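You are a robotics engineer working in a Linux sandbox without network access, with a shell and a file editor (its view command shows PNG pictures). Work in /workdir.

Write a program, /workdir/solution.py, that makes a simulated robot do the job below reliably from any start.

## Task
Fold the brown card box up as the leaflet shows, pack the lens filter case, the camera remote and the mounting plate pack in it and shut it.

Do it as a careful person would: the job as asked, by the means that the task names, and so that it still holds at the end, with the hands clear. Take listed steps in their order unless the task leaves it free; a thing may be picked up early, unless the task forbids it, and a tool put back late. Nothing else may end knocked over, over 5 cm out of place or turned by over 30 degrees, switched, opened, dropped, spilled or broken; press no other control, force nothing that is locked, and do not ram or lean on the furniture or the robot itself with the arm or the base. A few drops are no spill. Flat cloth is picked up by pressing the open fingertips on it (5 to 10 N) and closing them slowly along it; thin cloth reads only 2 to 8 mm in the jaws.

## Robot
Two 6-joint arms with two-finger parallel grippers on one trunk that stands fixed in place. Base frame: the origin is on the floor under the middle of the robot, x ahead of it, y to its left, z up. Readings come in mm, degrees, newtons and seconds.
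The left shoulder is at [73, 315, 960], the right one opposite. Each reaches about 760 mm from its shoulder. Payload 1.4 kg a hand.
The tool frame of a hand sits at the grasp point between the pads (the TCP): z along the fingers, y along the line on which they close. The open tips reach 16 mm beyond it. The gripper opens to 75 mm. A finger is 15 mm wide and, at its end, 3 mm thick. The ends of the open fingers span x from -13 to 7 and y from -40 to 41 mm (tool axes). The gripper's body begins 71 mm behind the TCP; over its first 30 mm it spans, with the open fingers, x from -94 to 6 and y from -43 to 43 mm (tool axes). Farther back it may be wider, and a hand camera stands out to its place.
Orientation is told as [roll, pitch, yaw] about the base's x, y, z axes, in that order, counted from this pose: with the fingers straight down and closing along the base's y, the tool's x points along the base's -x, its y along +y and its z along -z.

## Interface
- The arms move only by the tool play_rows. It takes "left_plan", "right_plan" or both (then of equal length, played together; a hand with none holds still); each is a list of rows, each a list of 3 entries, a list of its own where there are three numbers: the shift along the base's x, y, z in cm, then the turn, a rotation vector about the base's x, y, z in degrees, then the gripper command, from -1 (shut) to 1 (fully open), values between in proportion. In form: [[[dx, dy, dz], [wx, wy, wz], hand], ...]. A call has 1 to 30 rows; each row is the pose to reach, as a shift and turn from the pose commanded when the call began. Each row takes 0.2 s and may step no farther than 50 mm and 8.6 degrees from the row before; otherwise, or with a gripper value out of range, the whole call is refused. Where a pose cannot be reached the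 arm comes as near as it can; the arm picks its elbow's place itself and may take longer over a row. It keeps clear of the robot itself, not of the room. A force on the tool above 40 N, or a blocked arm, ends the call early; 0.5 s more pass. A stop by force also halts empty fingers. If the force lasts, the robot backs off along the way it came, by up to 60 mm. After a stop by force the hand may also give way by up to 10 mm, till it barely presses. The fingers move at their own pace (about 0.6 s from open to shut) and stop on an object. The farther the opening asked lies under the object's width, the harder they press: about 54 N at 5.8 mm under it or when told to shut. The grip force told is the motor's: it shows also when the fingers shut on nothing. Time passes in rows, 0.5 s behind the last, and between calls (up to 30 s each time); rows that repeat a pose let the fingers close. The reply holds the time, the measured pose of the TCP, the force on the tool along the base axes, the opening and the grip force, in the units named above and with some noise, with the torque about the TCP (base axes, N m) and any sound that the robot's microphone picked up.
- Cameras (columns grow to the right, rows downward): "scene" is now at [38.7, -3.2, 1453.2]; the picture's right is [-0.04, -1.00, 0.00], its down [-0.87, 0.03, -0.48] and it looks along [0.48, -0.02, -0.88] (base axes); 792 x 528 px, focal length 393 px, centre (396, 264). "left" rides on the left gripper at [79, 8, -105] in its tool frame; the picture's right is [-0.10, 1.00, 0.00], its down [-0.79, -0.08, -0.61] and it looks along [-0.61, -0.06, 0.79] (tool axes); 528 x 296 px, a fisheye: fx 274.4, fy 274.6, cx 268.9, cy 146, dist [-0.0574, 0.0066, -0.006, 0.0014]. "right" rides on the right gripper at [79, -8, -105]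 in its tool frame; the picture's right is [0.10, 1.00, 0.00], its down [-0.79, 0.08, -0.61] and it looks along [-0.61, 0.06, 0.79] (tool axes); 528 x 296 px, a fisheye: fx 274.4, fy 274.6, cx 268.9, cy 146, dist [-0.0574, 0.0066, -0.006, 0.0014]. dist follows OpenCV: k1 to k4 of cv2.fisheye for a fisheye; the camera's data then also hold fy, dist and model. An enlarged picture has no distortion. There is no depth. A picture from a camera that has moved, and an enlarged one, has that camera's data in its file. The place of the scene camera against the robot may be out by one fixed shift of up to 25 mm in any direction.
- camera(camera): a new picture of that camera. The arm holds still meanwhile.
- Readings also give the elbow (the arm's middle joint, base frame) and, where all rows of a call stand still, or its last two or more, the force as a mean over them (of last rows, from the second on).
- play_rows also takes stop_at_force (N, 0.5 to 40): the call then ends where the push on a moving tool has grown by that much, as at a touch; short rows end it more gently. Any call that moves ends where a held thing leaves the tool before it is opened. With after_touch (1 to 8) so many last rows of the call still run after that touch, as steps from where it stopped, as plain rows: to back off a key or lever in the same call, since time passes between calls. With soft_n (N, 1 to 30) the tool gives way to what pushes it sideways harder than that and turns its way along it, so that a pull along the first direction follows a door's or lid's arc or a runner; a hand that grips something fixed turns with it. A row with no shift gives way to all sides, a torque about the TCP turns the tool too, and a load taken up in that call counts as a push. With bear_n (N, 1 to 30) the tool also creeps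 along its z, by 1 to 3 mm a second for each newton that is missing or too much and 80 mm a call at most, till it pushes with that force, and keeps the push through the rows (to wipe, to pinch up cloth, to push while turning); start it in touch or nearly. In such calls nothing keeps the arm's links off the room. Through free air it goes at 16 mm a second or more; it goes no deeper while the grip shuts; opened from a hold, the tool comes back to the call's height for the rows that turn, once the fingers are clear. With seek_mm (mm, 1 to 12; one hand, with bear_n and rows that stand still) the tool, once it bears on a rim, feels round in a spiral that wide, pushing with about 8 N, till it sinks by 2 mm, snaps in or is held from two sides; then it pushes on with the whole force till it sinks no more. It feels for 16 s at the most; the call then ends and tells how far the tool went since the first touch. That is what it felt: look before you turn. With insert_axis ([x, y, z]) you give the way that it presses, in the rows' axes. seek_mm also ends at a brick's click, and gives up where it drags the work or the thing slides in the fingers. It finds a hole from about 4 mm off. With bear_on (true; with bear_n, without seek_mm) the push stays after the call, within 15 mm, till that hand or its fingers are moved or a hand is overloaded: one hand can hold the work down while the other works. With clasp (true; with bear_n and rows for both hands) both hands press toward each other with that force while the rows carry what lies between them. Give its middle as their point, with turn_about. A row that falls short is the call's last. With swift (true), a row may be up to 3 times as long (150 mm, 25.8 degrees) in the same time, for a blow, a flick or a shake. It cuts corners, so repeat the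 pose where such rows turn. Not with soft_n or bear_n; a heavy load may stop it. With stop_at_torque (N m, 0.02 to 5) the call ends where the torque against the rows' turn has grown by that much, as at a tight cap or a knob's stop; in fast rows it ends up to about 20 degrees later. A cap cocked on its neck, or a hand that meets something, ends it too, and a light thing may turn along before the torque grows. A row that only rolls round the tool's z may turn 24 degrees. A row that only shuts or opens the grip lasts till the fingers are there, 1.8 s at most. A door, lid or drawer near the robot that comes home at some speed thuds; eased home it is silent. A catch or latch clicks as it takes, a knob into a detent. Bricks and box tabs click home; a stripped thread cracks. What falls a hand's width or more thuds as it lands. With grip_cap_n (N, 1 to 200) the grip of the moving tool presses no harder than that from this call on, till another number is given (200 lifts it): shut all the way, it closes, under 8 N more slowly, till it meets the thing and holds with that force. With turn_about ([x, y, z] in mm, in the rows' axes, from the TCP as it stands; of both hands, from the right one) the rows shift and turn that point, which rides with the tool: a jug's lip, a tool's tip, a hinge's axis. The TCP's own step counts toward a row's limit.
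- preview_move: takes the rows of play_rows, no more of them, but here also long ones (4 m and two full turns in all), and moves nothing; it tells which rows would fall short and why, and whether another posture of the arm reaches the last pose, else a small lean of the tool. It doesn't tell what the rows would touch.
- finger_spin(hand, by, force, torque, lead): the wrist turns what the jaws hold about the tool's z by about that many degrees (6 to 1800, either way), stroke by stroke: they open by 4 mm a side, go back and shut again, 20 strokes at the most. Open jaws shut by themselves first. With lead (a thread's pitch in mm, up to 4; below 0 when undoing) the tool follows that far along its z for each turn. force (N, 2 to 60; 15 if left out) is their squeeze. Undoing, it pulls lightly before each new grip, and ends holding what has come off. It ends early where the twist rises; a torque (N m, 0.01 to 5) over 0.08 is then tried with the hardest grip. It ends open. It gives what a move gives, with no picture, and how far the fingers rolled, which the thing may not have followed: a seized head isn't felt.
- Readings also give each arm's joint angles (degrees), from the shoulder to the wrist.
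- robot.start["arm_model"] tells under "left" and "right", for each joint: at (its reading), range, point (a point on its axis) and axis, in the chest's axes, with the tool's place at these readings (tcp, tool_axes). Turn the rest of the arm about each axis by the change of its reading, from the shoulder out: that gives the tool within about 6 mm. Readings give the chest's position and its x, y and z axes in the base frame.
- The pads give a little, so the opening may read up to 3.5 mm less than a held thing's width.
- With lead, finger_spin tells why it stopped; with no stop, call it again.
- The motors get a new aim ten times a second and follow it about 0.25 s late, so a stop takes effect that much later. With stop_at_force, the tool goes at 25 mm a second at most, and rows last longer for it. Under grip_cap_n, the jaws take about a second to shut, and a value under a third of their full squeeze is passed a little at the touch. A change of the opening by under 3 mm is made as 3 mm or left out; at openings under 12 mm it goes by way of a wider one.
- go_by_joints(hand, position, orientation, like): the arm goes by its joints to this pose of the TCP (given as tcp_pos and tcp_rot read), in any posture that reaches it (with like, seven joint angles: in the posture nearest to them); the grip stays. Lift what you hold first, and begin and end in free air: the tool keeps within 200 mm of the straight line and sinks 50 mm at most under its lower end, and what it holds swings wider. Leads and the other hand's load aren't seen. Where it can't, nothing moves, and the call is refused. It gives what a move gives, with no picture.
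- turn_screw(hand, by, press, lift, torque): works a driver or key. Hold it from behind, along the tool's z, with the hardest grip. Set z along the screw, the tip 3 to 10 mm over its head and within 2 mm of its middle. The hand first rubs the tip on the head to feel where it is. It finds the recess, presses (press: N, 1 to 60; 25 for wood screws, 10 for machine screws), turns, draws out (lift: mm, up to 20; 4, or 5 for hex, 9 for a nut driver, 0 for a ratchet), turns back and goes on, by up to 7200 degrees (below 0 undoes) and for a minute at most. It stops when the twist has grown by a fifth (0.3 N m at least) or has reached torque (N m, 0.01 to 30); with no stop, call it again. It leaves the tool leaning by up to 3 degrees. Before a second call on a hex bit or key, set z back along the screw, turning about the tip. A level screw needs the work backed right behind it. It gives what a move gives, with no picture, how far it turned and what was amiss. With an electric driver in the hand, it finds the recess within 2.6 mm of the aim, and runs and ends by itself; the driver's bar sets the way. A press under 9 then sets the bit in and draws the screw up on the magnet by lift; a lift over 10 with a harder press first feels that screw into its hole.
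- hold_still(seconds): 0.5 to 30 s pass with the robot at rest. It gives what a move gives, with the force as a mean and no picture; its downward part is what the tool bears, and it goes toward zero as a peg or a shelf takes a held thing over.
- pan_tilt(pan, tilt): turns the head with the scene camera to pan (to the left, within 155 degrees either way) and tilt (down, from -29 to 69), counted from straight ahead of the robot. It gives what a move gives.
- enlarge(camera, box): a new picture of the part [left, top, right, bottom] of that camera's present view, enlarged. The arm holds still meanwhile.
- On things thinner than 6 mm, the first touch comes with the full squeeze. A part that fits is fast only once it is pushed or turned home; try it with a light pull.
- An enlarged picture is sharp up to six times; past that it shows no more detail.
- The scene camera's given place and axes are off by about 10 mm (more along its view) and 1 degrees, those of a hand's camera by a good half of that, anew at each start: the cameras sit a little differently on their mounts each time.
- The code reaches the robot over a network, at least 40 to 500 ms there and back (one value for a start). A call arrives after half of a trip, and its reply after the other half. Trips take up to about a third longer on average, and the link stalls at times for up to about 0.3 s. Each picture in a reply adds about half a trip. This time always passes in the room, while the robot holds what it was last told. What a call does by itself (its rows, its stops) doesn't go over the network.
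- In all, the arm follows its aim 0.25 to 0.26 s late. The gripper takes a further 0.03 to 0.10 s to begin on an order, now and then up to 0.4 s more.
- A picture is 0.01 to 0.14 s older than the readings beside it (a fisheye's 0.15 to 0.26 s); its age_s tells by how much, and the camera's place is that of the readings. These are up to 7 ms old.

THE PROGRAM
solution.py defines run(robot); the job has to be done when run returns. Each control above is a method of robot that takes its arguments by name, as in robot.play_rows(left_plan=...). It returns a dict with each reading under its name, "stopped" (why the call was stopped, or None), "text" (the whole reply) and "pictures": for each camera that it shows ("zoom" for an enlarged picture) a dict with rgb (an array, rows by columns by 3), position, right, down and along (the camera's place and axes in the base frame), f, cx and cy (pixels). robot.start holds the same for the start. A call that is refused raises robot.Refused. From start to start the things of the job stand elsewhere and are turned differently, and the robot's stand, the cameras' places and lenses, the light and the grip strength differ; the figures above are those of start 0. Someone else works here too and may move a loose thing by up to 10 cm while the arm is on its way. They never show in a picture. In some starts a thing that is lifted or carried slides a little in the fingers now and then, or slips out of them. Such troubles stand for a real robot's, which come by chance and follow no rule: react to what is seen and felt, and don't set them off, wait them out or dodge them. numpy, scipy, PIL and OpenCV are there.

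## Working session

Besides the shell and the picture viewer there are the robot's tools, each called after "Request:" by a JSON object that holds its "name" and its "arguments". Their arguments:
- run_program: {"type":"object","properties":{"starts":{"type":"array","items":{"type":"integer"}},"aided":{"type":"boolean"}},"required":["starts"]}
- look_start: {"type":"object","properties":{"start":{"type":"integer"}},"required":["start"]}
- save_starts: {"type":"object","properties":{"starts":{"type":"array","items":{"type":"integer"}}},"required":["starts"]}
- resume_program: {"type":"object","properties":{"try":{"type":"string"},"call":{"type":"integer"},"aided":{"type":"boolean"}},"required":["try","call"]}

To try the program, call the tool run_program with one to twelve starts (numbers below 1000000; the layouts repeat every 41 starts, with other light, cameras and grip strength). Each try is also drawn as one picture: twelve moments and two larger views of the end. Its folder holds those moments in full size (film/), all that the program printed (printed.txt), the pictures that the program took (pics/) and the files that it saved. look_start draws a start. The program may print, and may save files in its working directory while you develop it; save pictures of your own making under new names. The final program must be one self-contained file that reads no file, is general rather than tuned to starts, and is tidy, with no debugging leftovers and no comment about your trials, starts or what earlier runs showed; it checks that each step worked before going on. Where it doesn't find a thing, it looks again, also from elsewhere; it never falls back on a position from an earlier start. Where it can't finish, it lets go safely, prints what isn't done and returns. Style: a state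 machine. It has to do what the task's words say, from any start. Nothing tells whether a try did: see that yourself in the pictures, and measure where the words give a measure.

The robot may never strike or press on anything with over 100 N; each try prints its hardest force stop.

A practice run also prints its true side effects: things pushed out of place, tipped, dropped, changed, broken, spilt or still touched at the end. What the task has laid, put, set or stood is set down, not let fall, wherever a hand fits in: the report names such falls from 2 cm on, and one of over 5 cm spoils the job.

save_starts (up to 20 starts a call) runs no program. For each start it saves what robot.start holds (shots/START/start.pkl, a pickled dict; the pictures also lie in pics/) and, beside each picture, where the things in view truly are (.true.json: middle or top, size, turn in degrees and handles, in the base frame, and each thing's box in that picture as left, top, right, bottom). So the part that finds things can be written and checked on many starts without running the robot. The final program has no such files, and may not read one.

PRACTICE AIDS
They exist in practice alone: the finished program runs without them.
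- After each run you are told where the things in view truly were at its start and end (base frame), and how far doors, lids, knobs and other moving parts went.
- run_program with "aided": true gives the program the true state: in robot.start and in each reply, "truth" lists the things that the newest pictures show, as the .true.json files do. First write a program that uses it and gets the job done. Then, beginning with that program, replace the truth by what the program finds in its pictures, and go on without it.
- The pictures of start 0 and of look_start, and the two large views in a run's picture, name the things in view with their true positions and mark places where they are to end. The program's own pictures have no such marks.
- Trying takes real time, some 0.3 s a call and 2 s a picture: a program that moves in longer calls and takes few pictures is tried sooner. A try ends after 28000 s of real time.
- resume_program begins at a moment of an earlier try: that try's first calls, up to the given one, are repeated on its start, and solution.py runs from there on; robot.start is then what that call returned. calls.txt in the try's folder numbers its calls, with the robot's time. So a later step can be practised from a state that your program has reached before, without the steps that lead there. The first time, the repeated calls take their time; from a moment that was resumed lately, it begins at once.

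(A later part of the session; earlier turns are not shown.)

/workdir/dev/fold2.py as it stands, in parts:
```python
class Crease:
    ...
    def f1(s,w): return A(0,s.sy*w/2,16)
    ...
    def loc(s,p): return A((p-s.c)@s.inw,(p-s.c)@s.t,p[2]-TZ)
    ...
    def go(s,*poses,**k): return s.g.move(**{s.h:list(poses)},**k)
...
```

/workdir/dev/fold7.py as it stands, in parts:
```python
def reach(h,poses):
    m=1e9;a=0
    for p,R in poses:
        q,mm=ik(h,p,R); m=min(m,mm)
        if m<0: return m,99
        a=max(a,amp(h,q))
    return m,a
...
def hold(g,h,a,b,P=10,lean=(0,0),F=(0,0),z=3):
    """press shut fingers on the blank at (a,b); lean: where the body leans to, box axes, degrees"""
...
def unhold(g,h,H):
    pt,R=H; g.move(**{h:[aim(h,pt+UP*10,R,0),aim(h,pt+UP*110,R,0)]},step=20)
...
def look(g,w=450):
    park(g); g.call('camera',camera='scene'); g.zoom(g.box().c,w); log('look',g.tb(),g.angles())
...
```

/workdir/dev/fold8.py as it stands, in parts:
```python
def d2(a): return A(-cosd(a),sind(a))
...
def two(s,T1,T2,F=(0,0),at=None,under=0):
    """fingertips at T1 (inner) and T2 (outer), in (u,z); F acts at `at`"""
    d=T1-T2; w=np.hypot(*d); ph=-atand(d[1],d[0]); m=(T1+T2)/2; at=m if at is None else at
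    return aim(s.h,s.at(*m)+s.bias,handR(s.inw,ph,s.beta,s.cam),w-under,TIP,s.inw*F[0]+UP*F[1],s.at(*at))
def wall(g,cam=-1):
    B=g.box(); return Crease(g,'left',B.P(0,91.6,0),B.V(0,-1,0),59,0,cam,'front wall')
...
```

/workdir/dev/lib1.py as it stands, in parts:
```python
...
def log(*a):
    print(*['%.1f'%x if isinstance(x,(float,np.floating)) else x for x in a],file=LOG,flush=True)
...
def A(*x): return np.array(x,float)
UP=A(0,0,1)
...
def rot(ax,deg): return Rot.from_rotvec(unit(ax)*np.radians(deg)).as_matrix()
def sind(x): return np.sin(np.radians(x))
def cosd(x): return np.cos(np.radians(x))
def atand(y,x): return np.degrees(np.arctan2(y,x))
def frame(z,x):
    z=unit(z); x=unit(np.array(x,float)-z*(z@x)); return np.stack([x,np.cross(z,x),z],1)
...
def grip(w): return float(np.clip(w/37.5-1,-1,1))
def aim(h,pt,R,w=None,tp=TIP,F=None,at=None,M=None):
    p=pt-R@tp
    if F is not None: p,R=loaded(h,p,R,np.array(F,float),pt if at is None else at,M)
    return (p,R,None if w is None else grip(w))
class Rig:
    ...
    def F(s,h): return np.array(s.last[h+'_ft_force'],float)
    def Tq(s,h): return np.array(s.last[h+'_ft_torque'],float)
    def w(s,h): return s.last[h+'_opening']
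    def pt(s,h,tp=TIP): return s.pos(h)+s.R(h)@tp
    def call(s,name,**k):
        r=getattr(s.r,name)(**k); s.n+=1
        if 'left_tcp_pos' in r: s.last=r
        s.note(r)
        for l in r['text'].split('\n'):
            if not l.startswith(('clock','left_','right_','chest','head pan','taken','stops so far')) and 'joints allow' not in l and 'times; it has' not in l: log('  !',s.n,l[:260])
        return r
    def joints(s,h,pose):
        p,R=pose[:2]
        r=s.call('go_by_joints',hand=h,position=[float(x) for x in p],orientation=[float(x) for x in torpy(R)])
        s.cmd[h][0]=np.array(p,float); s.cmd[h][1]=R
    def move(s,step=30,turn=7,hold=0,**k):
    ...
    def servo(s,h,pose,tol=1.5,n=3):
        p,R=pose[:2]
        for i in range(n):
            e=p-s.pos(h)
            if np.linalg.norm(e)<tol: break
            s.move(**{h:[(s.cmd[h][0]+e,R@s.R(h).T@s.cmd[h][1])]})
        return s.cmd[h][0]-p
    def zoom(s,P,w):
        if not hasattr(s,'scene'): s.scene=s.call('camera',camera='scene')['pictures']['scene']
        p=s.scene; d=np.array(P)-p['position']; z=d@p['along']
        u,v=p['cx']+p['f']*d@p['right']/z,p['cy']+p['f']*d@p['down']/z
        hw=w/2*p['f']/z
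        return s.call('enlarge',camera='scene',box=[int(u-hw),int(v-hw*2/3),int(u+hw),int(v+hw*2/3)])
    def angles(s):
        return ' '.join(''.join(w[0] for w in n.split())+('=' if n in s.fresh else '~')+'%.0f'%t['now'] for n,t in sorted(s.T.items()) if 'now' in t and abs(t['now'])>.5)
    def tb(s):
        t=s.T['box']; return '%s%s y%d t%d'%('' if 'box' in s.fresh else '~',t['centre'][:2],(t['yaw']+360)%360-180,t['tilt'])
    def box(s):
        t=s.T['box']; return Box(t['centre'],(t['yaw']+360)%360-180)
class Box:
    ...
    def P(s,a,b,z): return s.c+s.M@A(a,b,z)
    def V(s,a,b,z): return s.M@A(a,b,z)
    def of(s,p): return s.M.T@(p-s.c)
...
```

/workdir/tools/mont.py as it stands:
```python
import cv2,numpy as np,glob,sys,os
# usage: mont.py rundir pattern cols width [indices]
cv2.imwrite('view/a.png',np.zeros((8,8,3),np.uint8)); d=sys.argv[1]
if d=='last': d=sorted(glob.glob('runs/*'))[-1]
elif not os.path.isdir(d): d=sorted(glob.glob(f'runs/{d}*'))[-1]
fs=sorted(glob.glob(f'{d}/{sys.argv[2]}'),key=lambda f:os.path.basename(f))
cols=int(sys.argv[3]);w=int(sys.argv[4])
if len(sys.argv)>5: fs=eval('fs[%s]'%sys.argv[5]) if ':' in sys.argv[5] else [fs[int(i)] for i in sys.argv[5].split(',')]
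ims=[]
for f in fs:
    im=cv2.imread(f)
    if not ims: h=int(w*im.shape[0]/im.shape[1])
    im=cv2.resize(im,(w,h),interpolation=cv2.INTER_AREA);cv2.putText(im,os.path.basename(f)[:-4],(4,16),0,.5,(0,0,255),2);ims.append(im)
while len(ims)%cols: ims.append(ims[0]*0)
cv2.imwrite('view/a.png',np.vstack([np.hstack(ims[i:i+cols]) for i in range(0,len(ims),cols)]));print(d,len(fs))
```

Request:
{"name": "resume_program", "arguments": {"try": "029_start14", "call": 84, "aided": true}}

```text
start 14: the program ran to its end; ended at 252 s after 73 calls; force stops 0; side effects: gear box right side is still touched; picture: runs/048_start14/film.png
truly, at the start (base frame, mm): brown card box middle [355.0, 134.0, 741.0], turned -170.0 degrees; lens filter case middle [676.0, 185.0, 748.0], turned 150.0 degrees; brown card box inside top [356.0, 132.0, 743.0], turned -170.0 degrees; camera remote middle [378.0, 469.0, 748.0], turned -31.0 degrees; mounting plate pack middle [622.0, -454.0, 748.0], turned -9.0 degrees; brown card box right back ear middle [257.0, -4.0, 741.0], turned to 0.0 degrees (shut 90.0, open 0.0); brown card box front wall middle [334.0, 253.0, 741.0], turned to -0.0 degrees (shut 90.0, open 0.0); brown card box right lid wing middle [290.0, -123.0, 741.0], turned to 0.0 degrees (shut 90.0, open 0.0); brown card box wall top middle [328.0, 285.0, 741.0], turned to -0.0 degrees (shut 90.0, open 0.0); brown card box back wall middle [377.0, 14.0, 741.0], turned to -0.0 degrees (shut 90.0, open 0.0); brown card box inner wall middle [322.0, 317.0, 741.0], turned to -0.0 degrees (shut 90.0, open 0.0); brown card box right front ear middle [215.0, 228.0, 741.0], turned to -0.0 degrees (shut 90.0, open 0.0); brown card box lid middle [397.0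, -100.0, 741.0], turned to 0.0 degrees (shut 90.0, open 0.0); brown card box left front ear middle [453.0, 271.0, 741.0], turned to -0.0 degrees (shut 90.0, open 0.0); brown card box right side middle [236.0, 112.0, 741.0], turned to 0.0 degrees (shut 90.0, open 0.0); brown card box left side middle [474.0, 155.0, 741.0], turned to 0.0 degrees (shut 90.0, open 0.0)
truly, at the end (base frame, mm): brown card box middle [388.0, 184.0, 759.0], turned -171.0 degrees; lens filter case middle [676.0, 185.0, 748.0], turned 150.0 degrees; brown card box inside top [388.0, 183.0, 760.0], turned -171.0 degrees; camera remote middle [378.0, 469.0, 748.0], turned -31.0 degrees; mounting plate pack middle [622.0, -454.0, 748.0], turned -9.0 degrees; brown card box right side middle [293.0, 170.0, 800.0], turned to 72.3 degrees (shut 90.0, open 0.0); brown card box right back ear middle [335.0, 86.0, 806.0], turned to 87.3 degrees (shut 90.0, open 0.0); brown card box right front ear middle [308.0, 263.0, 804.0], turned to 87.5 degrees (shut 90.0, open 0.0); brown card box back wall middle [406.0, 65.0, 760.0], turned to -0.8 degrees (shut 90.0, open 0.0); brown card box front wall middle [369.0, 304.0, 757.0], turned to 0.7 degrees (shut 90.0, open 0.0); brown card box left back ear middle [472.0, 107.0, 785.0], turned to 86.5 degrees (shut 90.0, open 0.0); brown card box left side middle [486.0, 200.0, 775.0], turned to 80.2 degrees (shut 90.0, open 0.0); brown card box left front ear middle [444.0, 284.0, 782.0], turned to 88.0 degrees (shut 90.0, open 0.0); brown card box wall top middle [364.0, 337.0, 757.0], turned to 0.0 degrees (shut 90.0, open 0.0); brown card box right lid wing middle [316.0, -70.0, 775.0], turned to 0.2 degrees (shut 90.0, open 0.0); brown card box inner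 wall middle [359.0, 369.0, 757.0], turned to -0.0 degrees (shut 90.0, open 0.0)
truly, parts that move: brown card box right back ear turns from 90 (shut) to 0 (open) degrees: 0 at the start, 0 to 149.2 on the way, 87.3 at the end; brown card box front wall turns from 90 (shut) to 0 (open) degrees: -0 at the start, -0 to 1.7 on the way, 0.7 at the end; brown card box right lid wing turns from 90 (shut) to 0 (open) degrees: 0 at the start, 0 to 0.3 on the way, 0.2 at the end; brown card box wall top turns from 90 (shut) to 0 (open) degrees: -0 at the start, -0 to 0.1 on the way, 0 at the end; brown card box back wall turns from 90 (shut) to 0 (open) degrees: -0 at the start, -4.9 to 0.1 on the way, -0.8 at the end; brown card box inner wall turns from 90 (shut) to 0 (open) degrees: -0 at the start, -0 to -0 on the way, -0 at the end; brown card box right front ear turns from 90 (shut) to 0 (open) degrees: -0 at the start, -0.1 to 149.8 on the way, 87.5 at the end; brown card box lid turns from 90 (shut) to 0 (open) degrees: 0 at the start, 0 to 2.7 on the way, 0.7 at the end
bw=-1 fw=1 lbe=86 lfe=88 ls=80 l~1 lf~1 rbe=87 rfe=88 rs=72
```

```bash
cd /workdir && tools/R; python3 tools/mont.py last 'pics/*zoom.png' 3 530
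```

```text
runs/048_start14
right side left -0.5 1 30 9.4 21.0 sag 0
right side left 0 1 20 9.3 18.4 sag 0
ph1 44
6 down [4.8 1.8 6.5] [-69.7   1.5   6.6] phi 0.1 w 74.5 gf 0.1 F [-2.9  2.3 18.4] T -0.57 [375.0, 155.0] y12 t0 ls=20 rs=19
7 shut [ 0.3  1.2 45.9] [-3.9  1.2 45.8] phi -0.5 w 4.2 gf 9.5 F [-1.8 -0.6  4.1] T -0.13 [379.0, 154.0] y12 t0 ls=20 rs=84
9 top [30.1  4.9 28.4] [28.6  4.9 29.9] phi 42.6 w 2.1 gf 52.9 F [-1.9  1.5  2.5] T -0.04 [379.0, 154.0] y12 t0 ls=20 rs=134
11 free [-8.7  1.6 84.1] [-37.8   1.8  76.9] phi -13.9 w 30.0 gf 0.0 F [ 0.2 -0.2 -0.8] T -0.06 [378.0, 154.0] y12 t0 ls=20 rs=77
left side left -1 -1 0 9.4 30.6 sag 0
ph1 48
16 down [ 9.1 -0.7  1.4] [-65.7  -0.9   1. ] phi -0.3 w 74.8 gf 0.0 F [ 1.2 -0.3  7.3] T -0.25 [378.0, 154.0] y12 t0 ls=20 rs=77
17 shut [ 0.2  1.4 38.6] [-2.7  1.4 38.6] phi 0.2 w 2.9 gf 11.4 F [-1.1  1.6  5.8] T -0.20 [377.0, 153.0] y12 t0 ls=87 rs=77
19 top [29.1  1.6 29.7] [27.3  1.6 31.7] phi 49.0 w 2.7 gf 10.8 F [1.8 0.6 7.3] T -0.09 [380.0, 154.0] y12 t0 lbe=-3 lfe=-3 ls=137 rs=77
21 free [-2.1 -0.9 75.5] [-31.1  -1.   69.4] phi -12.0 w 29.6 gf 0.1 F [ 1.9 -1.2 -0.8] T 0.03 [381.0, 154.0] y12 t0 lbe=-1 lfe=-1 ls=79 rs=77
carry (15.0, (1, 0))
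carried [387.0, 187.0] y10 t0 lbe=-1 lfe=-1 ls=79 rs=78
hold right 180 [ -31.7 -288.4    1.5] [-2.7  0.3  9.7]
right front ear (15.0, (-1, 0, 85))
39 free [-65.9  91.6  91.4] w 28.1 F [ 0.1  0.1 -0.7] Tz -0.05 [386.0, 188.0] y10 t0 bw=-1 fw=1 lbe~-1 lfe=-1 ls~79 l=1 lf=1 rfe=88 rs=78
left front ear (15.0, (1, 0, 85))
47 free [62.2 90.8 89.6] w 28.1 F [-0.5  1.3 -0.8] Tz 0.03 [387.0, 188.0] y10 t0 bw=-1 fw=1 lbe~-1 lfe=88 ls=80 l=1 lf=1 rfe=88 rs~78
left back ear (12.9, (1, 0, 92))
55 free [ 56.9 -89.6  88.2] w 28.1 F [-3.2  3.  -0.4] Tz 0.01 [393.0, 191.0] y9 t0 lbe=86 lfe=88 ls=80 lf=1 rfe=88 rs=78
right back ear (15.0, (-1, 0, 85))
63 free [-66.  -88.2  90.5] w 27.9 F [ 1.1  0.3 -1. ] Tz 0.00 [387.0, 191.0] y10 t0 bw=-1 fw~1 lbe=86 lfe=88 ls=80 l=1 lf=1 rbe=87 rfe=88 rs=78
look [387.0, 191.0] y10 t0 bw~-1 fw=1 lbe~86 lfe=88 ls=80 l~1 lf~1 rbe~87 rfe=88 rs=78
wedge (15.0, (-1, 15))
REFUSED it found no way there; nothing moved
156 252.2 s play_rows
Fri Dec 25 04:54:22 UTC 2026
runs/048_start14 1
```

View /workdir/view/a.png

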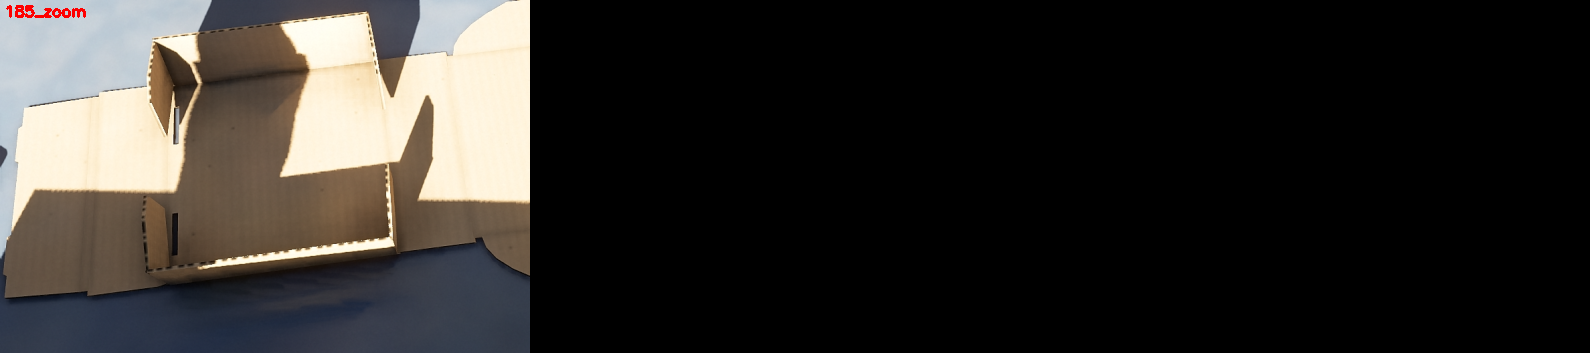

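```bash
cd /workdir && sed -n 149,156p runs/048_start14/calls.txt && cat >> dev/fold9.py <<'EOF'
def tip(g,h='left',sa=-1,b=40,top=72,lean=25):
    B=g.box(); th=g.T[('left' if sa>0 else 'right')+' side']['now']; o=B.P(0,91.6,1.5); ax=B.V(-1,0,0)
    e=B.V(sa*cosd(th),0,sind(th)); d=B.V(0,1,0); R=frame(-e*cosd(lean)+d*sind(lean),d)
    def pose(up,t=0,w=None,z=0,f=0):
        Q=rot(ax,t); return aim(h,o+UP*z+Q@(B.P(sa*91.6,b,1.5)+e*up-o),Q@R,w,F=-UP*f,at=o+d*120)
    log('tip',[reach(h,[pose(25,t)[:2]]) for t in(0,top/2,top)])
    def st(t): log(g.n,t,B.of(g.pt(h)),'w',g.w(h),g.last[h+'_grasp_force'],'F',B.M.T@g.F(h),'T',B.M.T@g.Tq(h)*10,g.tb(),g.T['box']['centre'][2],g.angles())
    g.joints(h,pose(100)); g.move(**{h:[pose(75,0,36),pose(25,0,36)]},hold=1)
    g.move(**{h:[(None,None,-1),pose(25,0,0)]},grip_cap_n=200); st('grip')
    for tt in((6,12,20),(30,40),(50,60,top)):
        g.move(**{h:[pose(25,t,0,6,2) for t in tt]}); st('tilt')
    g.zoom(B.P(0,100,30),500); g.call('hold_still',seconds=3)
    g.move(**{h:[pose(25,t,0,6) for t in np.linspace(top,0,10)[1:]]+[pose(25,0,0)]},turn=8.4); st('down')
    g.move(**{h:[(None,None,grip(30)),pose(100,0,30)]}); st('free'); look(g)
EOF
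cat > dev/e18.py <<'EOF'
def run(robot):
    g=Rig(robot); g.call('camera',camera='scene'); g.T.setdefault('left side',{'now':80}); g.T.setdefault('right side',{'now':78})
    try:
        tip(g)
    except robot.Refused as e: log('REFUSED',e)
    print(g.angles())
EOF
tools/mk dev/e18.py
```

```text
149 244.1 s go_by_joints
150 245.9 s go_by_joints
151 246.1 s camera
152 246.2 s camera
153 246.4 s enlarge
154 248.5 s go_by_joints
155 250.0 s play_rows
156 252.2 s play_rows
```

Request:
{"name": "resume_program", "arguments": {"try": "048_start14", "call": 153, "aided": true}}

```text
start 14: the program ran to its end; ended at 267 s after 15 calls; force stops 0; side effects: none; picture: runs/049_start14/film.png
truly, at the start (base frame, mm): brown card box middle [355.0, 134.0, 741.0], turned -170.0 degrees; lens filter case middle [676.0, 185.0, 748.0], turned 150.0 degrees; brown card box inside top [356.0, 132.0, 743.0], turned -170.0 degrees; camera remote middle [378.0, 469.0, 748.0], turned -31.0 degrees; mounting plate pack middle [622.0, -454.0, 748.0], turned -9.0 degrees; brown card box right back ear middle [257.0, -4.0, 741.0], turned to 0.0 degrees (shut 90.0, open 0.0); brown card box front wall middle [334.0, 253.0, 741.0], turned to -0.0 degrees (shut 90.0, open 0.0); brown card box right lid wing middle [290.0, -123.0, 741.0], turned to 0.0 degrees (shut 90.0, open 0.0); brown card box wall top middle [328.0, 285.0, 741.0], turned to -0.0 degrees (shut 90.0, open 0.0); brown card box back wall middle [377.0, 14.0, 741.0], turned to -0.0 degrees (shut 90.0, open 0.0); brown card box inner wall middle [322.0, 317.0, 741.0], turned to -0.0 degrees (shut 90.0, open 0.0); brown card box right front ear middle [215.0, 228.0, 741.0], turned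 to -0.0 degrees (shut 90.0, open 0.0); brown card box lid middle [397.0, -100.0, 741.0], turned to 0.0 degrees (shut 90.0, open 0.0); brown card box left front ear middle [453.0, 271.0, 741.0], turned to -0.0 degrees (shut 90.0, open 0.0); brown card box right side middle [236.0, 112.0, 741.0], turned to 0.0 degrees (shut 90.0, open 0.0); brown card box left side middle [474.0, 155.0, 741.0], turned to 0.0 degrees (shut 90.0, open 0.0)
truly, at the end (base frame, mm): brown card box middle [388.0, 196.0, 741.0], turned -169.0 degrees; lens filter case middle [676.0, 185.0, 748.0], turned 150.0 degrees; brown card box inside top [388.0, 195.0, 743.0], turned -169.0 degrees; camera remote middle [378.0, 469.0, 748.0], turned -31.0 degrees; mounting plate pack middle [622.0, -454.0, 748.0], turned -9.0 degrees; brown card box inner wall middle [354.0, 364.0, 794.0], turned to 1.3 degrees (shut 90.0, open 0.0); brown card box wall top middle [359.0, 338.0, 775.0], turned to 1.2 degrees (shut 90.0, open 0.0); brown card box right front ear middle [298.0, 270.0, 779.0], turned to 86.4 degrees (shut 90.0, open 0.0); brown card box front wall middle [365.0, 311.0, 758.0], turned to 32.7 degrees (shut 90.0, open 0.0); brown card box left front ear middle [436.0, 298.0, 776.0], turned to 86.9 degrees (shut 90.0, open 0.0); brown card box right side middle [288.0, 176.0, 769.0], turned to 70.0 degrees (shut 90.0, open 0.0); brown card box left side middle [483.0, 215.0, 771.0], turned to 80.2 degrees (shut 90.0, open 0.0); brown card box right back ear middle [333.0, 94.0, 779.0], turned to 87.2 degrees (shut 90.0, open 0.0)
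truly, parts that move: brown card box right back ear turns from 90 (shut) to 0 (open) degrees: 0 at the start, 0 to 149.2 on the way, 87.2 at the end; brown card box front wall turns from 90 (shut) to 0 (open) degrees: -0 at the start, -0 to 64.5 on the way, 32.7 at the end; brown card box right lid wing turns from 90 (shut) to 0 (open) degrees: 0 at the start, 0 to 0.3 on the way, 0.2 at the end; brown card box wall top turns from 90 (shut) to 0 (open) degrees: -0 at the start, -0 to 4.4 on the way, 1.2 at the end; brown card box back wall turns from 90 (shut) to 0 (open) degrees: -0 at the start, -4.9 to 0.1 on the way, 0 at the end; brown card box inner wall turns from 90 (shut) to 0 (open) degrees: -0 at the start, -0 to 3.5 on the way, 1.3 at the end; brown card box right front ear turns from 90 (shut) to 0 (open) degrees: -0 at the start, -0.1 to 149.8 on the way, 86.4 at the end; brown card box lid turns from 90 (shut) to 0 (open) degrees: 0 at the start, 0 to 2.7 on the way, 0.7 at the end
fw=33 iw=1 lbe~86 lfe=87 ls=80 rbe=87 rfe=86 rs=70 wt=1
```

```bash
cd /workdir && tools/R; python3 tools/mont.py last 'pics/*zoom.png' 3 530
```

```text
runs/049_start14
tip [(np.float64(49.4543320288392), np.float64(8.539468963979587)), (np.float64(24.775196675013348), np.float64(9.94814831037469)), (np.float64(19.758718548264937), np.float64(12.041839371964015))]
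4 grip [-96.7  38.7  28.5] w 2.1 53.0 F [-0.9  0.3  1.4] T [-1.6  0.3  0.8] [388.0, 194.0] y12 t0 742.0 lbe=86 lfe=88 ls=80 rbe=87 rfe=87 rs=80
5 tilt [-99.2  50.   47.1] w 2.1 52.7 F [ 1.  -1.6  1.8] T [ 3.6 -0.4  0.5] [383.0, 197.0] y11 t19 776.0 bw=-3 fw=15 iw=1 lbe=86 lfe=88 ls=80 rbe=87 rfe=87 rs=81 wt=3
6 tilt [-98.1  68.8  59. ] w 2.1 52.5 F [ 1.1 -1.6  1.3] T [ 2.6 -0.7 -0.4] [380.0, 213.0] y11 t39 805.0 bw=-3 fw=34 iw=2 lbe=86 lfe=87 ls=80 rbe=87 rfe=87 rs=81 wt=3
7 tilt [-99.9 100.3  61.4] w 2.1 53.0 F [ 0.  -0.9  0.5] T [ 2.2 -1.2  0.2] [376.0, 255.0] y13 t72 837.0 bw=-2 fw=64 iw=4 lbe=86 lfe=87 ls=80 rbe=87 rfe=86 rs=82 wt=4
11 down [-96.6  40.5  28.3] w 2.1 52.8 F [-2.1  2.6  3.6] T [-4.4 -0.1 -0.8] [388.0, 196.0] y11 t0 742.0 fw=33 iw=1 lbe=86 lfe=87 ls=80 rbe=87 rfe=86 rs=80 wt=1
12 free [-111.    42.2   98. ] w 30.0 0.0 F [ 0.2 -0.6 -1.2] T [ 0.1 -0.3  0.3] [388.0, 196.0] y11 t0 741.0 fw=33 iw=1 lbe=86 lfe=87 ls=80 rbe=87 rfe=86 rs=70 wt=1
look [388.0, 196.0] y11 t0 fw=33 iw=1 lbe~86 lfe=87 ls=80 rbe=87 rfe=86 rs=70 wt=1
168 267.0 s enlarge
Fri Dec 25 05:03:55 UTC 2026
runs/049_start14 3
```

View /workdir/view/a.png

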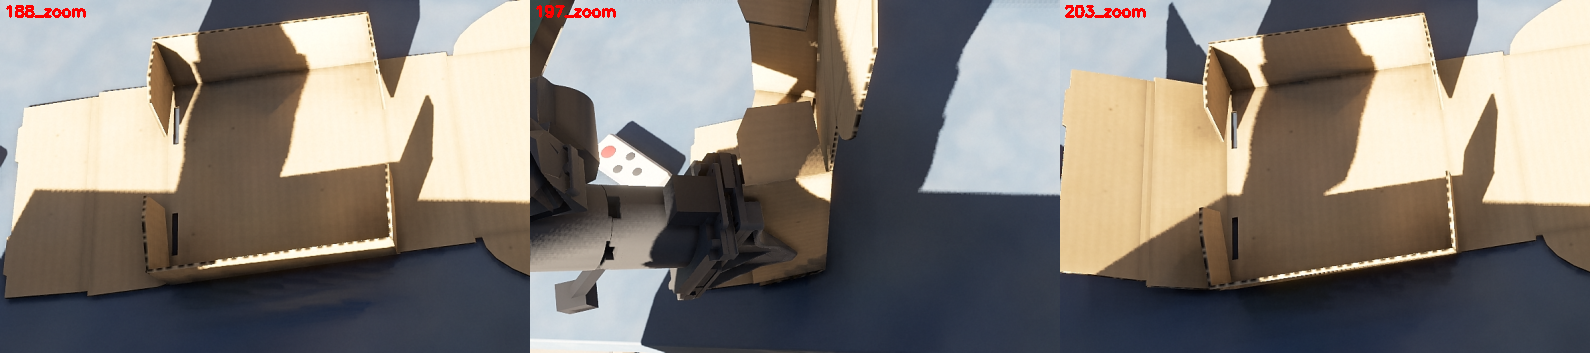

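```bash
cd /workdir && sed -n 161,166p runs/049_start14/calls.txt && cat > dev/e18.py <<'EOF'
def run(robot):
    g=Rig(robot); h='left'; g.call('camera',camera='scene'); B=g.box()
    def st(t): log(g.n,t,B.of(g.pt(h)),'w',g.w(h),g.last[h+'_grasp_force'],'F',B.M.T@g.F(h),g.tb(),g.angles())
    g.zoom(B.P(-90,0,40),300); g.cmd[h][2]=-1
    st('a')
    for w in(14,30): g.move(left=[(None,None,grip(w))],hold=2); st('open')
    g.zoom(B.P(-90,0,40),300)
    for i in range(5): g.move(left=[(g.cmd[h][0]+B.V(-3,0,15),None)]); st('up')
    look(g)
EOF
tools/mk dev/e18.py
```

```text
161 256.4 s camera
162 256.6 s enlarge
163 260.3 s hold_still
164 263.3 s play_rows
165 264.9 s play_rows
166 266.7 s go_by_joints
```

Request:
{"name": "resume_program", "arguments": {"try": "049_start14", "call": 164, "aided": true}}

```text
start 14: the program ran to its end; ended at 274 s after 14 calls; force stops 0; side effects: none; picture: runs/050_start14/film.png
truly, at the start (base frame, mm): brown card box middle [355.0, 134.0, 741.0], turned -170.0 degrees; lens filter case middle [676.0, 185.0, 748.0], turned 150.0 degrees; brown card box inside top [356.0, 132.0, 743.0], turned -170.0 degrees; camera remote middle [378.0, 469.0, 748.0], turned -31.0 degrees; mounting plate pack middle [622.0, -454.0, 748.0], turned -9.0 degrees; brown card box right back ear middle [257.0, -4.0, 741.0], turned to 0.0 degrees (shut 90.0, open 0.0); brown card box front wall middle [334.0, 253.0, 741.0], turned to -0.0 degrees (shut 90.0, open 0.0); brown card box right lid wing middle [290.0, -123.0, 741.0], turned to 0.0 degrees (shut 90.0, open 0.0); brown card box wall top middle [328.0, 285.0, 741.0], turned to -0.0 degrees (shut 90.0, open 0.0); brown card box back wall middle [377.0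, 14.0, 741.0], turned to -0.0 degrees (shut 90.0, open 0.0); brown card box inner wall middle [322.0, 317.0, 741.0], turned to -0.0 degrees (shut 90.0, open 0.0); brown card box right front ear middle [215.0, 228.0, 741.0], turned to -0.0 degrees (shut 90.0, open 0.0); brown card box lid middle [397.0, -100.0, 741.0], turned to 0.0 degrees (shut 90.0, open 0.0); brown card box left front ear middle [453.0, 271.0, 741.0], turned to -0.0 degrees (shut 90.0, open 0.0); brown card box right side middle [236.0, 112.0, 741.0], turned to 0.0 degrees (shut 90.0, open 0.0); brown card box left side middle [474.0, 155.0, 741.0], turned to 0.0 degrees (shut 90.0, open 0.0)
truly, at the end (base frame, mm): brown card box middle [388.0, 196.0, 741.0], turned -169.0 degrees; lens filter case middle [676.0, 185.0, 748.0], turned 150.0 degrees; brown card box inside top [388.0, 195.0, 743.0], turned -169.0 degrees; camera remote middle [378.0, 469.0, 748.0], turned -31.0 degrees; mounting plate pack middle [622.0, -454.0, 748.0], turned -9.0 degrees; brown card box inner wall middle [354.0, 364.0, 794.0], turned to 1.3 degrees (shut 90.0, open 0.0); brown card box wall top middle [359.0, 338.0, 775.0], turned to 1.2 degrees (shut 90.0, open 0.0); brown card box right front ear middle [300.0, 271.0, 778.0], turned to 86.4 degrees (shut 90.0, open 0.0); brown card box front wall middle [365.0, 311.0, 758.0], turned to 32.7 degrees (shut 90.0, open 0.0); brown card box left front ear middle [436.0, 298.0, 776.0], turned to 86.9 degrees (shut 90.0, open 0.0); brown card box right side middle [290.0, 177.0, 770.0], turned to 73.9 degrees (shut 90.0, open 0.0); brown card box left side middle [483.0, 215.0, 771.0], turned to 80.2 degrees (shut 90.0, open 0.0); brown card box right back ear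 middle [336.0, 94.0, 778.0], turned to 87.2 degrees (shut 90.0, open 0.0)
truly, parts that move: brown card box right back ear turns from 90 (shut) to 0 (open) degrees: 0 at the start, 0 to 87.3 on the way, 87.2 at the end; brown card box front wall turns from 90 (shut) to 0 (open) degrees: -0 at the start, -0 to 64.5 on the way, 32.7 at the end; brown card box right lid wing turns from 90 (shut) to 0 (open) degrees: 0 at the start, 0 to 0.2 on the way, 0.2 at the end; brown card box wall top turns from 90 (shut) to 0 (open) degrees: -0 at the start, -0 to 4.4 on the way, 1.2 at the end; brown card box back wall turns from 90 (shut) to 0 (open) degrees: -0 at the start, -2.9 to 0.3 on the way, 0 at the end; brown card box inner wall turns from 90 (shut) to 0 (open) degrees: -0 at the start, -0 to 3.5 on the way, 1.3 at the end; brown card box right front ear turns from 90 (shut) to 0 (open) degrees: -0 at the start, -0 to 87.5 on the way, 86.4 at the end; brown card box lid turns from 90 (shut) to 0 (open) degrees: 0 at the start, 0 to 0 on the way, 0 at the end
```

```bash
cd /workdir && tools/R
```

```text
runs/050_start14
3 a [-97.8  37.6  28.1] w 2.1 52.6 F [-2.   2.3  2.7] [388.0, 196.0] y11 t0 fw=33 iw=1 lbe=86 lfe=87 ls=80 rbe=87 rfe=86 rs=80 wt=1
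4 open [-98.   37.2  29. ] w 14.1 0.1 F [-0.2  1.9  1.3] [388.0, 196.0] y11 t0 fw=33 iw=1 lbe=86 lfe=87 ls=80 rbe=87 rfe=86 rs=77 wt=1
5 open [-96.9  36.2  28.9] w 30.0 0.0 F [0.4 0.2 1.8] [388.0, 196.0] y11 t0 fw=33 iw=1 lbe=86 lfe=87 ls=80 rbe=87 rfe=86 rs=74 wt=1
7 up [-99.9  37.8  38.8] w 30.0 0.0 F [-0.3  0.4 -0.8] [388.0, 196.0] y11 t0 fw=33 iw=1 lbe=86 lfe=87 ls=80 rbe=87 rfe=86 rs=74 wt=1
8 up [-103.4   38.5   54.3] w 30.0 0.0 F [-0.4  0.6 -0.8] [388.0, 196.0] y11 t0 fw=33 iw=1 lbe=86 lfe=87 ls=80 rbe=87 rfe=86 rs=74 wt=1
9 up [-106.5   38.1   69. ] w 30.0 0.0 F [ 1.1 -0.6 -1.2] [388.0, 196.0] y11 t0 fw=33 iw=1 lbe=86 lfe=87 ls=80 rbe=87 rfe=86 rs=74 wt=1
10 up [-109.4   39.    84.7] w 30.0 0.1 F [ 1.  -1.3 -0.5] [388.0, 196.0] y11 t0 fw=33 iw=1 lbe=86 lfe=87 ls=80 rbe=87 rfe=86 rs=74 wt=1
11 up [-112.3   38.1   99.7] w 30.0 0.0 F [ 1.4 -0.2 -1.5] [388.0, 196.0] y11 t0 fw=33 iw=1 lbe=86 lfe=87 ls=80 rbe=87 rfe=86 rs=74 wt=1
look [388.0, 196.0] y11 t0 fw=33 iw=1 lbe~86 lfe=87 ls=80 rbe=87 rfe=86 rs=74 wt=1
178 273.4 s enlarge
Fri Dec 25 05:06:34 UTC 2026
```

```bash
cd /workdir && cat >> dev/fold9.py <<'EOF'
def front1(g,c0):
    B=g.box(); s=wall(g)
    def p(T1,ph,w,F=(0,0)): T1=A(*T1); return two(s,T1,T1-max(w,.01)*d2(180+ph),F,T1)
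    def q(c1,S,r,ph,w,f,t=0):
        T=A(0,1.5)+59*d2(c1)+r*d2(c1+S)+4*d2(c1+S-90); return p(T,ph,w,f*d2(c1+S+90)+t*d2(c1+S))
    e=A(0,1.5)+124*d2(c0)
    g.joints('left',p(e+A(-35,40),-40,0)); s.go(p(e+A(-35,40),-40,0),p(e+A(-15,-25),-40,0),hold=1,grip_cap_n=200)
    s.bias=g.servo('left',p(e+A(-15,-25),-40,0),n=1); s.st('start')
    s.go(*[q(c,0,36,-40,0,f) for c,f in((c0,0),(50,1.5),(70,2),(90,3))],step=18); s.st('up')
    s.go(q(90,10,36,-36,0,7),q(90,25,38,-30,0,6),q(90,40,42,-22,0,4.5),step=10,turn=5); s.st('S40')
    s.go(q(90,55,47,-14,20,4),q(90,70,51,-6,56,4),step=12,turn=5,hold=1); s.st('S70'); g.zoom(B.P(0,100,30),300)
    s.go(q(90,85,52,-6,56,5,1),q(90,100,52,-6,54,7,1),step=12,turn=5,hold=1); s.st('S100'); g.zoom(B.P(0,100,30),300)
    s.go(two(s,A(47,32),A(-3,28),(0,-12),A(46,36)),two(s,A(45,20),A(-3,18),(0,-12),A(44,24)),step=12,hold=2); s.st('press')
    s.go(two(s,A(45,8),A(-3,8),(0,-6),A(40,8)),hold=2); s.st('down')
    g.zoom(B.P(0,100,30),300)
    return s
def front2(s):
    g=s.g; B=g.box()
    s.go(*[two(s,A(u,14),A(-1.5,14),(0,-2)) for u in(36,30,24,18)],two(s,A(8,14),A(-1.5,14),(0,-2),under=10),hold=8); s.st('shut'); g.zoom(B.P(0,100,30),300)
    s.go(two(s,A(8,14),A(-1.5,14),under=-20),hold=1); s.st('open')
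    s.go(two(s,A(18,100),A(-12,100)))
EOF
cat > dev/e18.py <<'EOF'
def run(robot):
    g=Rig(robot); g.call('camera',camera='scene')
    try:
        H=hold(g,'right',0,-15,18,(-5,-25),F=(0,3))
        front2(front1(g,33)); unhold(g,'right',H); look(g)
    except robot.Refused as e: log('REFUSED',e)
    print(g.angles())
EOF
tools/mk dev/e18.py
```

```text
(no output)
```

Request:
{"name": "resume_program", "arguments": {"try": "050_start14", "call": 178, "aided": true}}

```text
start 14: the program ran to its end; ended at 308 s after 26 calls; force stops 0; side effects: none; picture: runs/051_start14/film.png
truly, at the start (base frame, mm): brown card box middle [355.0, 134.0, 741.0], turned -170.0 degrees; lens filter case middle [676.0, 185.0, 748.0], turned 150.0 degrees; brown card box inside top [356.0, 132.0, 743.0], turned -170.0 degrees; camera remote middle [378.0, 469.0, 748.0], turned -31.0 degrees; mounting plate pack middle [622.0, -454.0, 748.0], turned -9.0 degrees; brown card box right back ear middle [257.0, -4.0, 741.0], turned to 0.0 degrees (shut 90.0, open 0.0); brown card box front wall middle [334.0, 253.0, 741.0], turned to -0.0 degrees (shut 90.0, open 0.0); brown card box right lid wing middle [290.0, -123.0, 741.0], turned to 0.0 degrees (shut 90.0, open 0.0); brown card box wall top middle [328.0, 285.0, 741.0], turned to -0.0 degrees (shut 90.0, open 0.0); brown card box back wall middle [377.0, 14.0, 741.0], turned to -0.0 degrees (shut 90.0, open 0.0); brown card box inner wall middle [322.0, 317.0, 741.0], turned to -0.0 degrees (shut 90.0, open 0.0); brown card box right front ear middle [215.0, 228.0, 741.0], turned to -0.0 degrees (shut 90.0, open 0.0); brown card box lid middle [397.0, -100.0, 741.0], turned to 0.0 degrees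 (shut 90.0, open 0.0); brown card box left front ear middle [453.0, 271.0, 741.0], turned to -0.0 degrees (shut 90.0, open 0.0); brown card box right side middle [236.0, 112.0, 741.0], turned to 0.0 degrees (shut 90.0, open 0.0); brown card box left side middle [474.0, 155.0, 741.0], turned to 0.0 degrees (shut 90.0, open 0.0)
truly, at the end (base frame, mm): brown card box middle [389.0, 194.0, 742.0], turned -169.0 degrees; lens filter case middle [676.0, 185.0, 748.0], turned 150.0 degrees; brown card box inside top [389.0, 192.0, 743.0], turned -169.0 degrees; camera remote middle [378.0, 469.0, 748.0], turned -31.0 degrees; mounting plate pack middle [622.0, -454.0, 748.0], turned -9.0 degrees; brown card box inner wall middle [366.0, 310.0, 824.0], turned to 25.7 degrees (shut 90.0, open 0.0); brown card box wall top middle [365.0, 317.0, 793.0], turned to 26.4 degrees (shut 90.0, open 0.0); brown card box right front ear middle [303.0, 268.0, 777.0], turned to 87.6 degrees (shut 90.0, open 0.0); brown card box front wall middle [368.0, 300.0, 766.0], turned to 54.9 degrees (shut 90.0, open 0.0); brown card box left front ear middle [439.0, 295.0, 777.0], turned to 88.1 degrees (shut 90.0, open 0.0); brown card box right side middle [292.0, 175.0, 770.0], turned to 76.1 degrees (shut 90.0, open 0.0); brown card box left side middle [485.0, 213.0, 771.0], turned to 77.8 degrees (shut 90.0, open 0.0); brown card box right back ear middle [338.0, 92.0, 777.0], turned to 87.2 degrees (shut 90.0, open 0.0)
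truly, parts that move: brown card box right back ear turns from 90 (shut) to 0 (open) degrees: 0 at the start, 0 to 87.2 on the way, 87.2 at the end; brown card box front wall turns from 90 (shut) to 0 (open) degrees: -0 at the start, -0 to 96.5 on the way, 54.9 at the end; brown card box right lid wing turns from 90 (shut) to 0 (open) degrees: 0 at the start, 0 to 0.2 on the way, 0.2 at the end; brown card box wall top turns from 90 (shut) to 0 (open) degrees: -0 at the start, -0 to 52.2 on the way, 26.4 at the end; brown card box back wall turns from 90 (shut) to 0 (open) degrees: -0 at the start, -0 to 0.3 on the way, -0 at the end; brown card box inner wall turns from 90 (shut) to 0 (open) degrees: -0 at the start, -0 to 53.3 on the way, 25.7 at the end; brown card box right front ear turns from 90 (shut) to 0 (open) degrees: -0 at the start, -0 to 131.9 on the way, 87.6 at the end; brown card box lid turns from 90 (shut) to 0 (open) degrees: 0 at the start, -0.2 to 0 on the way, 0 at the end
fw=55 iw=26 lbe~86 lfe=88 ls=78 rbe=87 rfe=88 rs=76 wt=26
```

```bash
cd /workdir && tools/R; python3 tools/mont.py last 'pics/*zoom.png' 3 530 -5:
```

```text
runs/051_start14
hold right 315 [ -9.  -11.8  10.5] [-1.3 -2.1 21. ]
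7 start [-119.1   -0.8   43.4] [-119.1   -0.8   43.4] phi -39.8 w 0.0 gf 40.1 F [-0.5  1.1  0.2] T 0.01 [388.0, 196.0] y11 t0 fw=33 iw=1 lbe=86 lfe=87 ls=80 rbe=87 rfe=86 rs=74 wt=1
8 up [ 1.2 -2.  96.1] [ 1.2 -2.  96.1] phi -40.7 w 0.0 gf 40.1 F [-1.3  1.6  1.3] T 0.03 [388.0, 196.0] y11 t0 fw=90 iw=4 lbe=86 lfe=90 ls=80 rbe=87 rfe=90 rs=74 wt=4
9 S40 [32.5  0.1 95. ] [32.5  0.1 95. ] phi -24.3 w 0.0 gf 39.9 F [-2.3  1.5  2.5] T -0.07 [388.0, 196.0] y11 t0 fw=94 iw=13 lbe=86 lfe=120 ls=79 rbe=87 rfe=106 rs=74 wt=23
10 S70 [52.   0.5 82.3] [-3.6  0.7 75.3] phi -7.2 w 56.1 gf 0.0 F [-0.9 -1.1  3.1] T -0.08 [388.0, 196.0] y11 t0 fw=96 iw=13 lbe=86 lfe=122 ls=76 rbe=87 rfe=117 rs=74 wt=46
13 S100 [55.   0.6 69.2] [ 2.4  0.7 62.5] phi -7.2 w 53.1 gf 0.1 F [-1.4 -0.4 13.5] T -0.42 [388.0, 196.0] y11 t0 fw=96 iw=36 lbe=86 lfe=121 ls=76 rbe=87 rfe=121 rs=76 wt=38
15 press [54.3 -2.4 59.2] [ 4.6 -2.5 54. ] phi -6.0 w 50.0 gf 13.7 F [-2.5 -3.  34.9] T -0.26 [388.0, 196.0] y11 t0 fw=96 iw=50 lbe=86 lfe=121 ls=76 rbe=87 rfe=121 rs=76 wt=30
16 down [54.8 -1.7 58.2] [ 5.2 -1.8 54.3] phi -4.4 w 49.8 gf 12.6 F [-4.4 -1.9 35. ] T -0.40 [388.0, 196.0] y11 t0 fw=96 iw=53 lbe=86 lfe=122 ls=77 rbe=87 rfe=122 rs=77 wt=29
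18 shut [15.4  0.6 59.3] [15.4  0.6 59.3] phi -2.9 w 0.0 gf 39.5 F [-1.1 -2.  30. ] T -0.03 [388.0, 196.0] y11 t0 fw=96 iw=30 lbe=86 lfe=131 ls=78 rbe=87 rfe=132 rs=78 wt=50
20 open [42.1  2.  62.8] [13.9  1.8 60.1] phi -5.4 w 28.3 gf 0.1 F [ 3.  -0.9 29.2] T 0.36 [388.0, 196.0] y11 t0 fw=96 iw=29 lbe=86 lfe=132 ls=79 rbe=87 rfe=132 rs=79 wt=52
look [389.0, 194.0] y11 t0 fw=55 iw=26 lbe~86 lfe=88 ls=78 rbe=87 rfe=88 rs=76 wt=26
204 308.3 s enlarge
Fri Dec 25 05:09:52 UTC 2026
runs/051_start14 5
```

View /workdir/view/a.png

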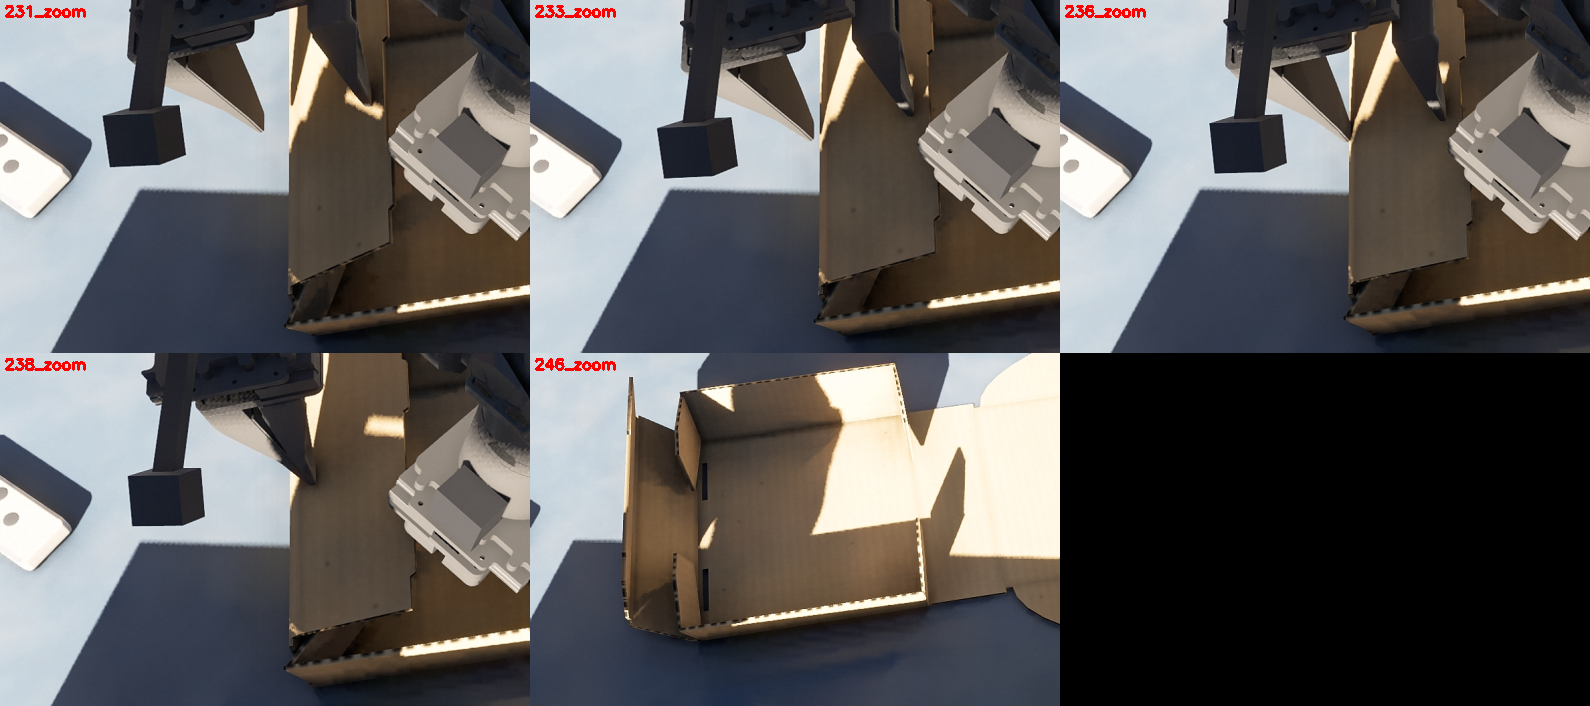

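```bash
cd /workdir && cat >> dev/fold9.py <<'EOF'
def front1(g,c0):
    B=g.box(); s=wall(g)
    def p(T1,ph,w,F=(0,0)): T1=A(*T1); return two(s,T1,T1-max(w,.01)*d2(180+ph),F,T1)
    def q(c1,S,r,ph,w,f,t=0):
        T=A(0,1.5)+59*d2(c1)+r*d2(c1+S)+4*d2(c1+S-90); return p(T,ph,w,f*d2(c1+S+90)+t*d2(c1+S))
    e=A(0,1.5)+124*d2(c0)
    g.joints('left',p(e+A(-35,40),-40,0)); s.go(p(e+A(-35,40),-40,0),p(e+A(-15,-25),-40,0),hold=1,grip_cap_n=200)
    s.bias=g.servo('left',p(e+A(-15,-25),-40,0),n=1); s.st('start')
    s.go(*[q(c,0,36,-40,0,f) for c,f in((c0,0),(50,1.5),(70,2),(90,3))],step=18); s.st('up')
    s.go(q(90,10,36,-36,0,7),q(90,25,38,-30,0,6),q(90,40,42,-22,0,4),step=10,turn=5); s.st('S40')
    s.go(q(88,55,47,-16,20,3,-1),q(88,70,51,-12,62,3,-2),step=12,turn=5,hold=1); s.st('S70')
    s.go(p((48,68),-18,60,(-1,-5)),p((48,64),-20,60,(-1,-10)),step=12,turn=5,hold=1); s.st('S90'); g.zoom(B.P(0,100,30),300)
    for i in range(10):
        u,_,z=s.loc(g.pt('left',s.f1(g.w('left'))))
        if z<42: break
        s.go(p((46,z-4),min(-3,-atand(z-40,56)),58,(-1,-20)),hold=12); s.st('press')
    s.go(two(s,A(45,20),A(-3,18),(0,-8),A(44,24)),two(s,A(45,12),A(-3,12),(0,-3),A(40,8)),hold=2); s.st('down')
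    g.zoom(B.P(0,100,30),300)
    return s
EOF
tools/mk dev/e18.py
```

```text
(no output)
```

Request:
{"name": "resume_program", "arguments": {"try": "050_start14", "call": 178, "aided": true}}

```text
start 14: the program ran to its end; ended at 339 s after 34 calls; force stops 0; side effects: none; picture: runs/052_start14/film.png
truly, at the start (base frame, mm): brown card box middle [355.0, 134.0, 741.0], turned -170.0 degrees; lens filter case middle [676.0, 185.0, 748.0], turned 150.0 degrees; brown card box inside top [356.0, 132.0, 743.0], turned -170.0 degrees; camera remote middle [378.0, 469.0, 748.0], turned -31.0 degrees; mounting plate pack middle [622.0, -454.0, 748.0], turned -9.0 degrees; brown card box right back ear middle [257.0, -4.0, 741.0], turned to 0.0 degrees (shut 90.0, open 0.0); brown card box front wall middle [334.0, 253.0, 741.0], turned to -0.0 degrees (shut 90.0, open 0.0); brown card box right lid wing middle [290.0, -123.0, 741.0], turned to 0.0 degrees (shut 90.0, open 0.0); brown card box wall top middle [328.0, 285.0, 741.0], turned to -0.0 degrees (shut 90.0, open 0.0); brown card box back wall middle [377.0, 14.0, 741.0], turned to -0.0 degrees (shut 90.0, open 0.0); brown card box inner wall middle [322.0, 317.0, 741.0], turned to -0.0 degrees (shut 90.0, open 0.0); brown card box right front ear middle [215.0, 228.0, 741.0], turned to -0.0 degrees (shut 90.0, open 0.0); brown card box lid middle [397.0, -100.0, 741.0], turned to 0.0 degrees (shut 90.0, open 0.0); brown card box left front ear middle [453.0, 271.0, 741.0], turned to -0.0 degrees (shut 90.0, open 0.0); brown card box right side middle [236.0, 112.0, 741.0], turned to 0.0 degrees (shut 90.0, open 0.0); brown card box left side middle [474.0, 155.0,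 741.0], turned to 0.0 degrees (shut 90.0, open 0.0)
truly, at the end (base frame, mm): brown card box middle [388.0, 196.0, 741.0], turned -169.0 degrees; lens filter case middle [676.0, 185.0, 748.0], turned 150.0 degrees; brown card box inside top [389.0, 195.0, 743.0], turned -169.0 degrees; camera remote middle [378.0, 469.0, 748.0], turned -31.0 degrees; mounting plate pack middle [622.0, -454.0, 748.0], turned -9.0 degrees; brown card box inner wall middle [366.0, 307.0, 821.0], turned to 44.5 degrees (shut 90.0, open 0.0); brown card box wall top middle [363.0, 321.0, 793.0], turned to 22.0 degrees (shut 90.0, open 0.0); brown card box right front ear middle [304.0, 270.0, 776.0], turned to 87.6 degrees (shut 90.0, open 0.0); brown card box front wall middle [367.0, 303.0, 766.0], turned to 54.3 degrees (shut 90.0, open 0.0); brown card box left front ear middle [437.0, 297.0, 775.0], turned to 88.1 degrees (shut 90.0, open 0.0); brown card box right side middle [293.0, 177.0, 771.0], turned to 78.5 degrees (shut 90.0, open 0.0); brown card box left side middle [483.0, 215.0, 771.0], turned to 80.5 degrees (shut 90.0, open 0.0); brown card box right back ear middle [339.0, 95.0, 776.0], turned to 87.1 degrees (shut 90.0, open 0.0)
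truly, parts that move: brown card box right back ear turns from 90 (shut) to 0 (open) degrees: 0 at the start, 0 to 87.2 on the way, 87.1 at the end; brown card box front wall turns from 90 (shut) to 0 (open) degrees: -0 at the start, -0 to 95.9 on the way, 54.3 at the end; brown card box right lid wing turns from 90 (shut) to 0 (open) degrees: 0 at the start, 0 to 0 on the way, 0 at the end; brown card box wall top turns from 90 (shut) to 0 (open) degrees: -0 at the start, -0 to 42.5 on the way, 22 at the end; brown card box back wall turns from 90 (shut) to 0 (open) degrees: -0 at the start, -0 to 0.2 on the way, 0.1 at the end; brown card box inner wall turns from 90 (shut) to 0 (open) degrees: -0 at the start, -0 to 84.9 on the way, 44.5 at the end; brown card box right front ear turns from 90 (shut) to 0 (open) degrees: -0 at the start, -0 to 126.7 on the way, 87.6 at the end; brown card box lid turns from 90 (shut) to 0 (open) degrees: 0 at the start, -0.2 to 0 on the way, -0.1 at the end
fw=54 iw=44 lbe~86 lfe=88 ls=80 rbe=87 rfe=88 rs=78 wt=22
```

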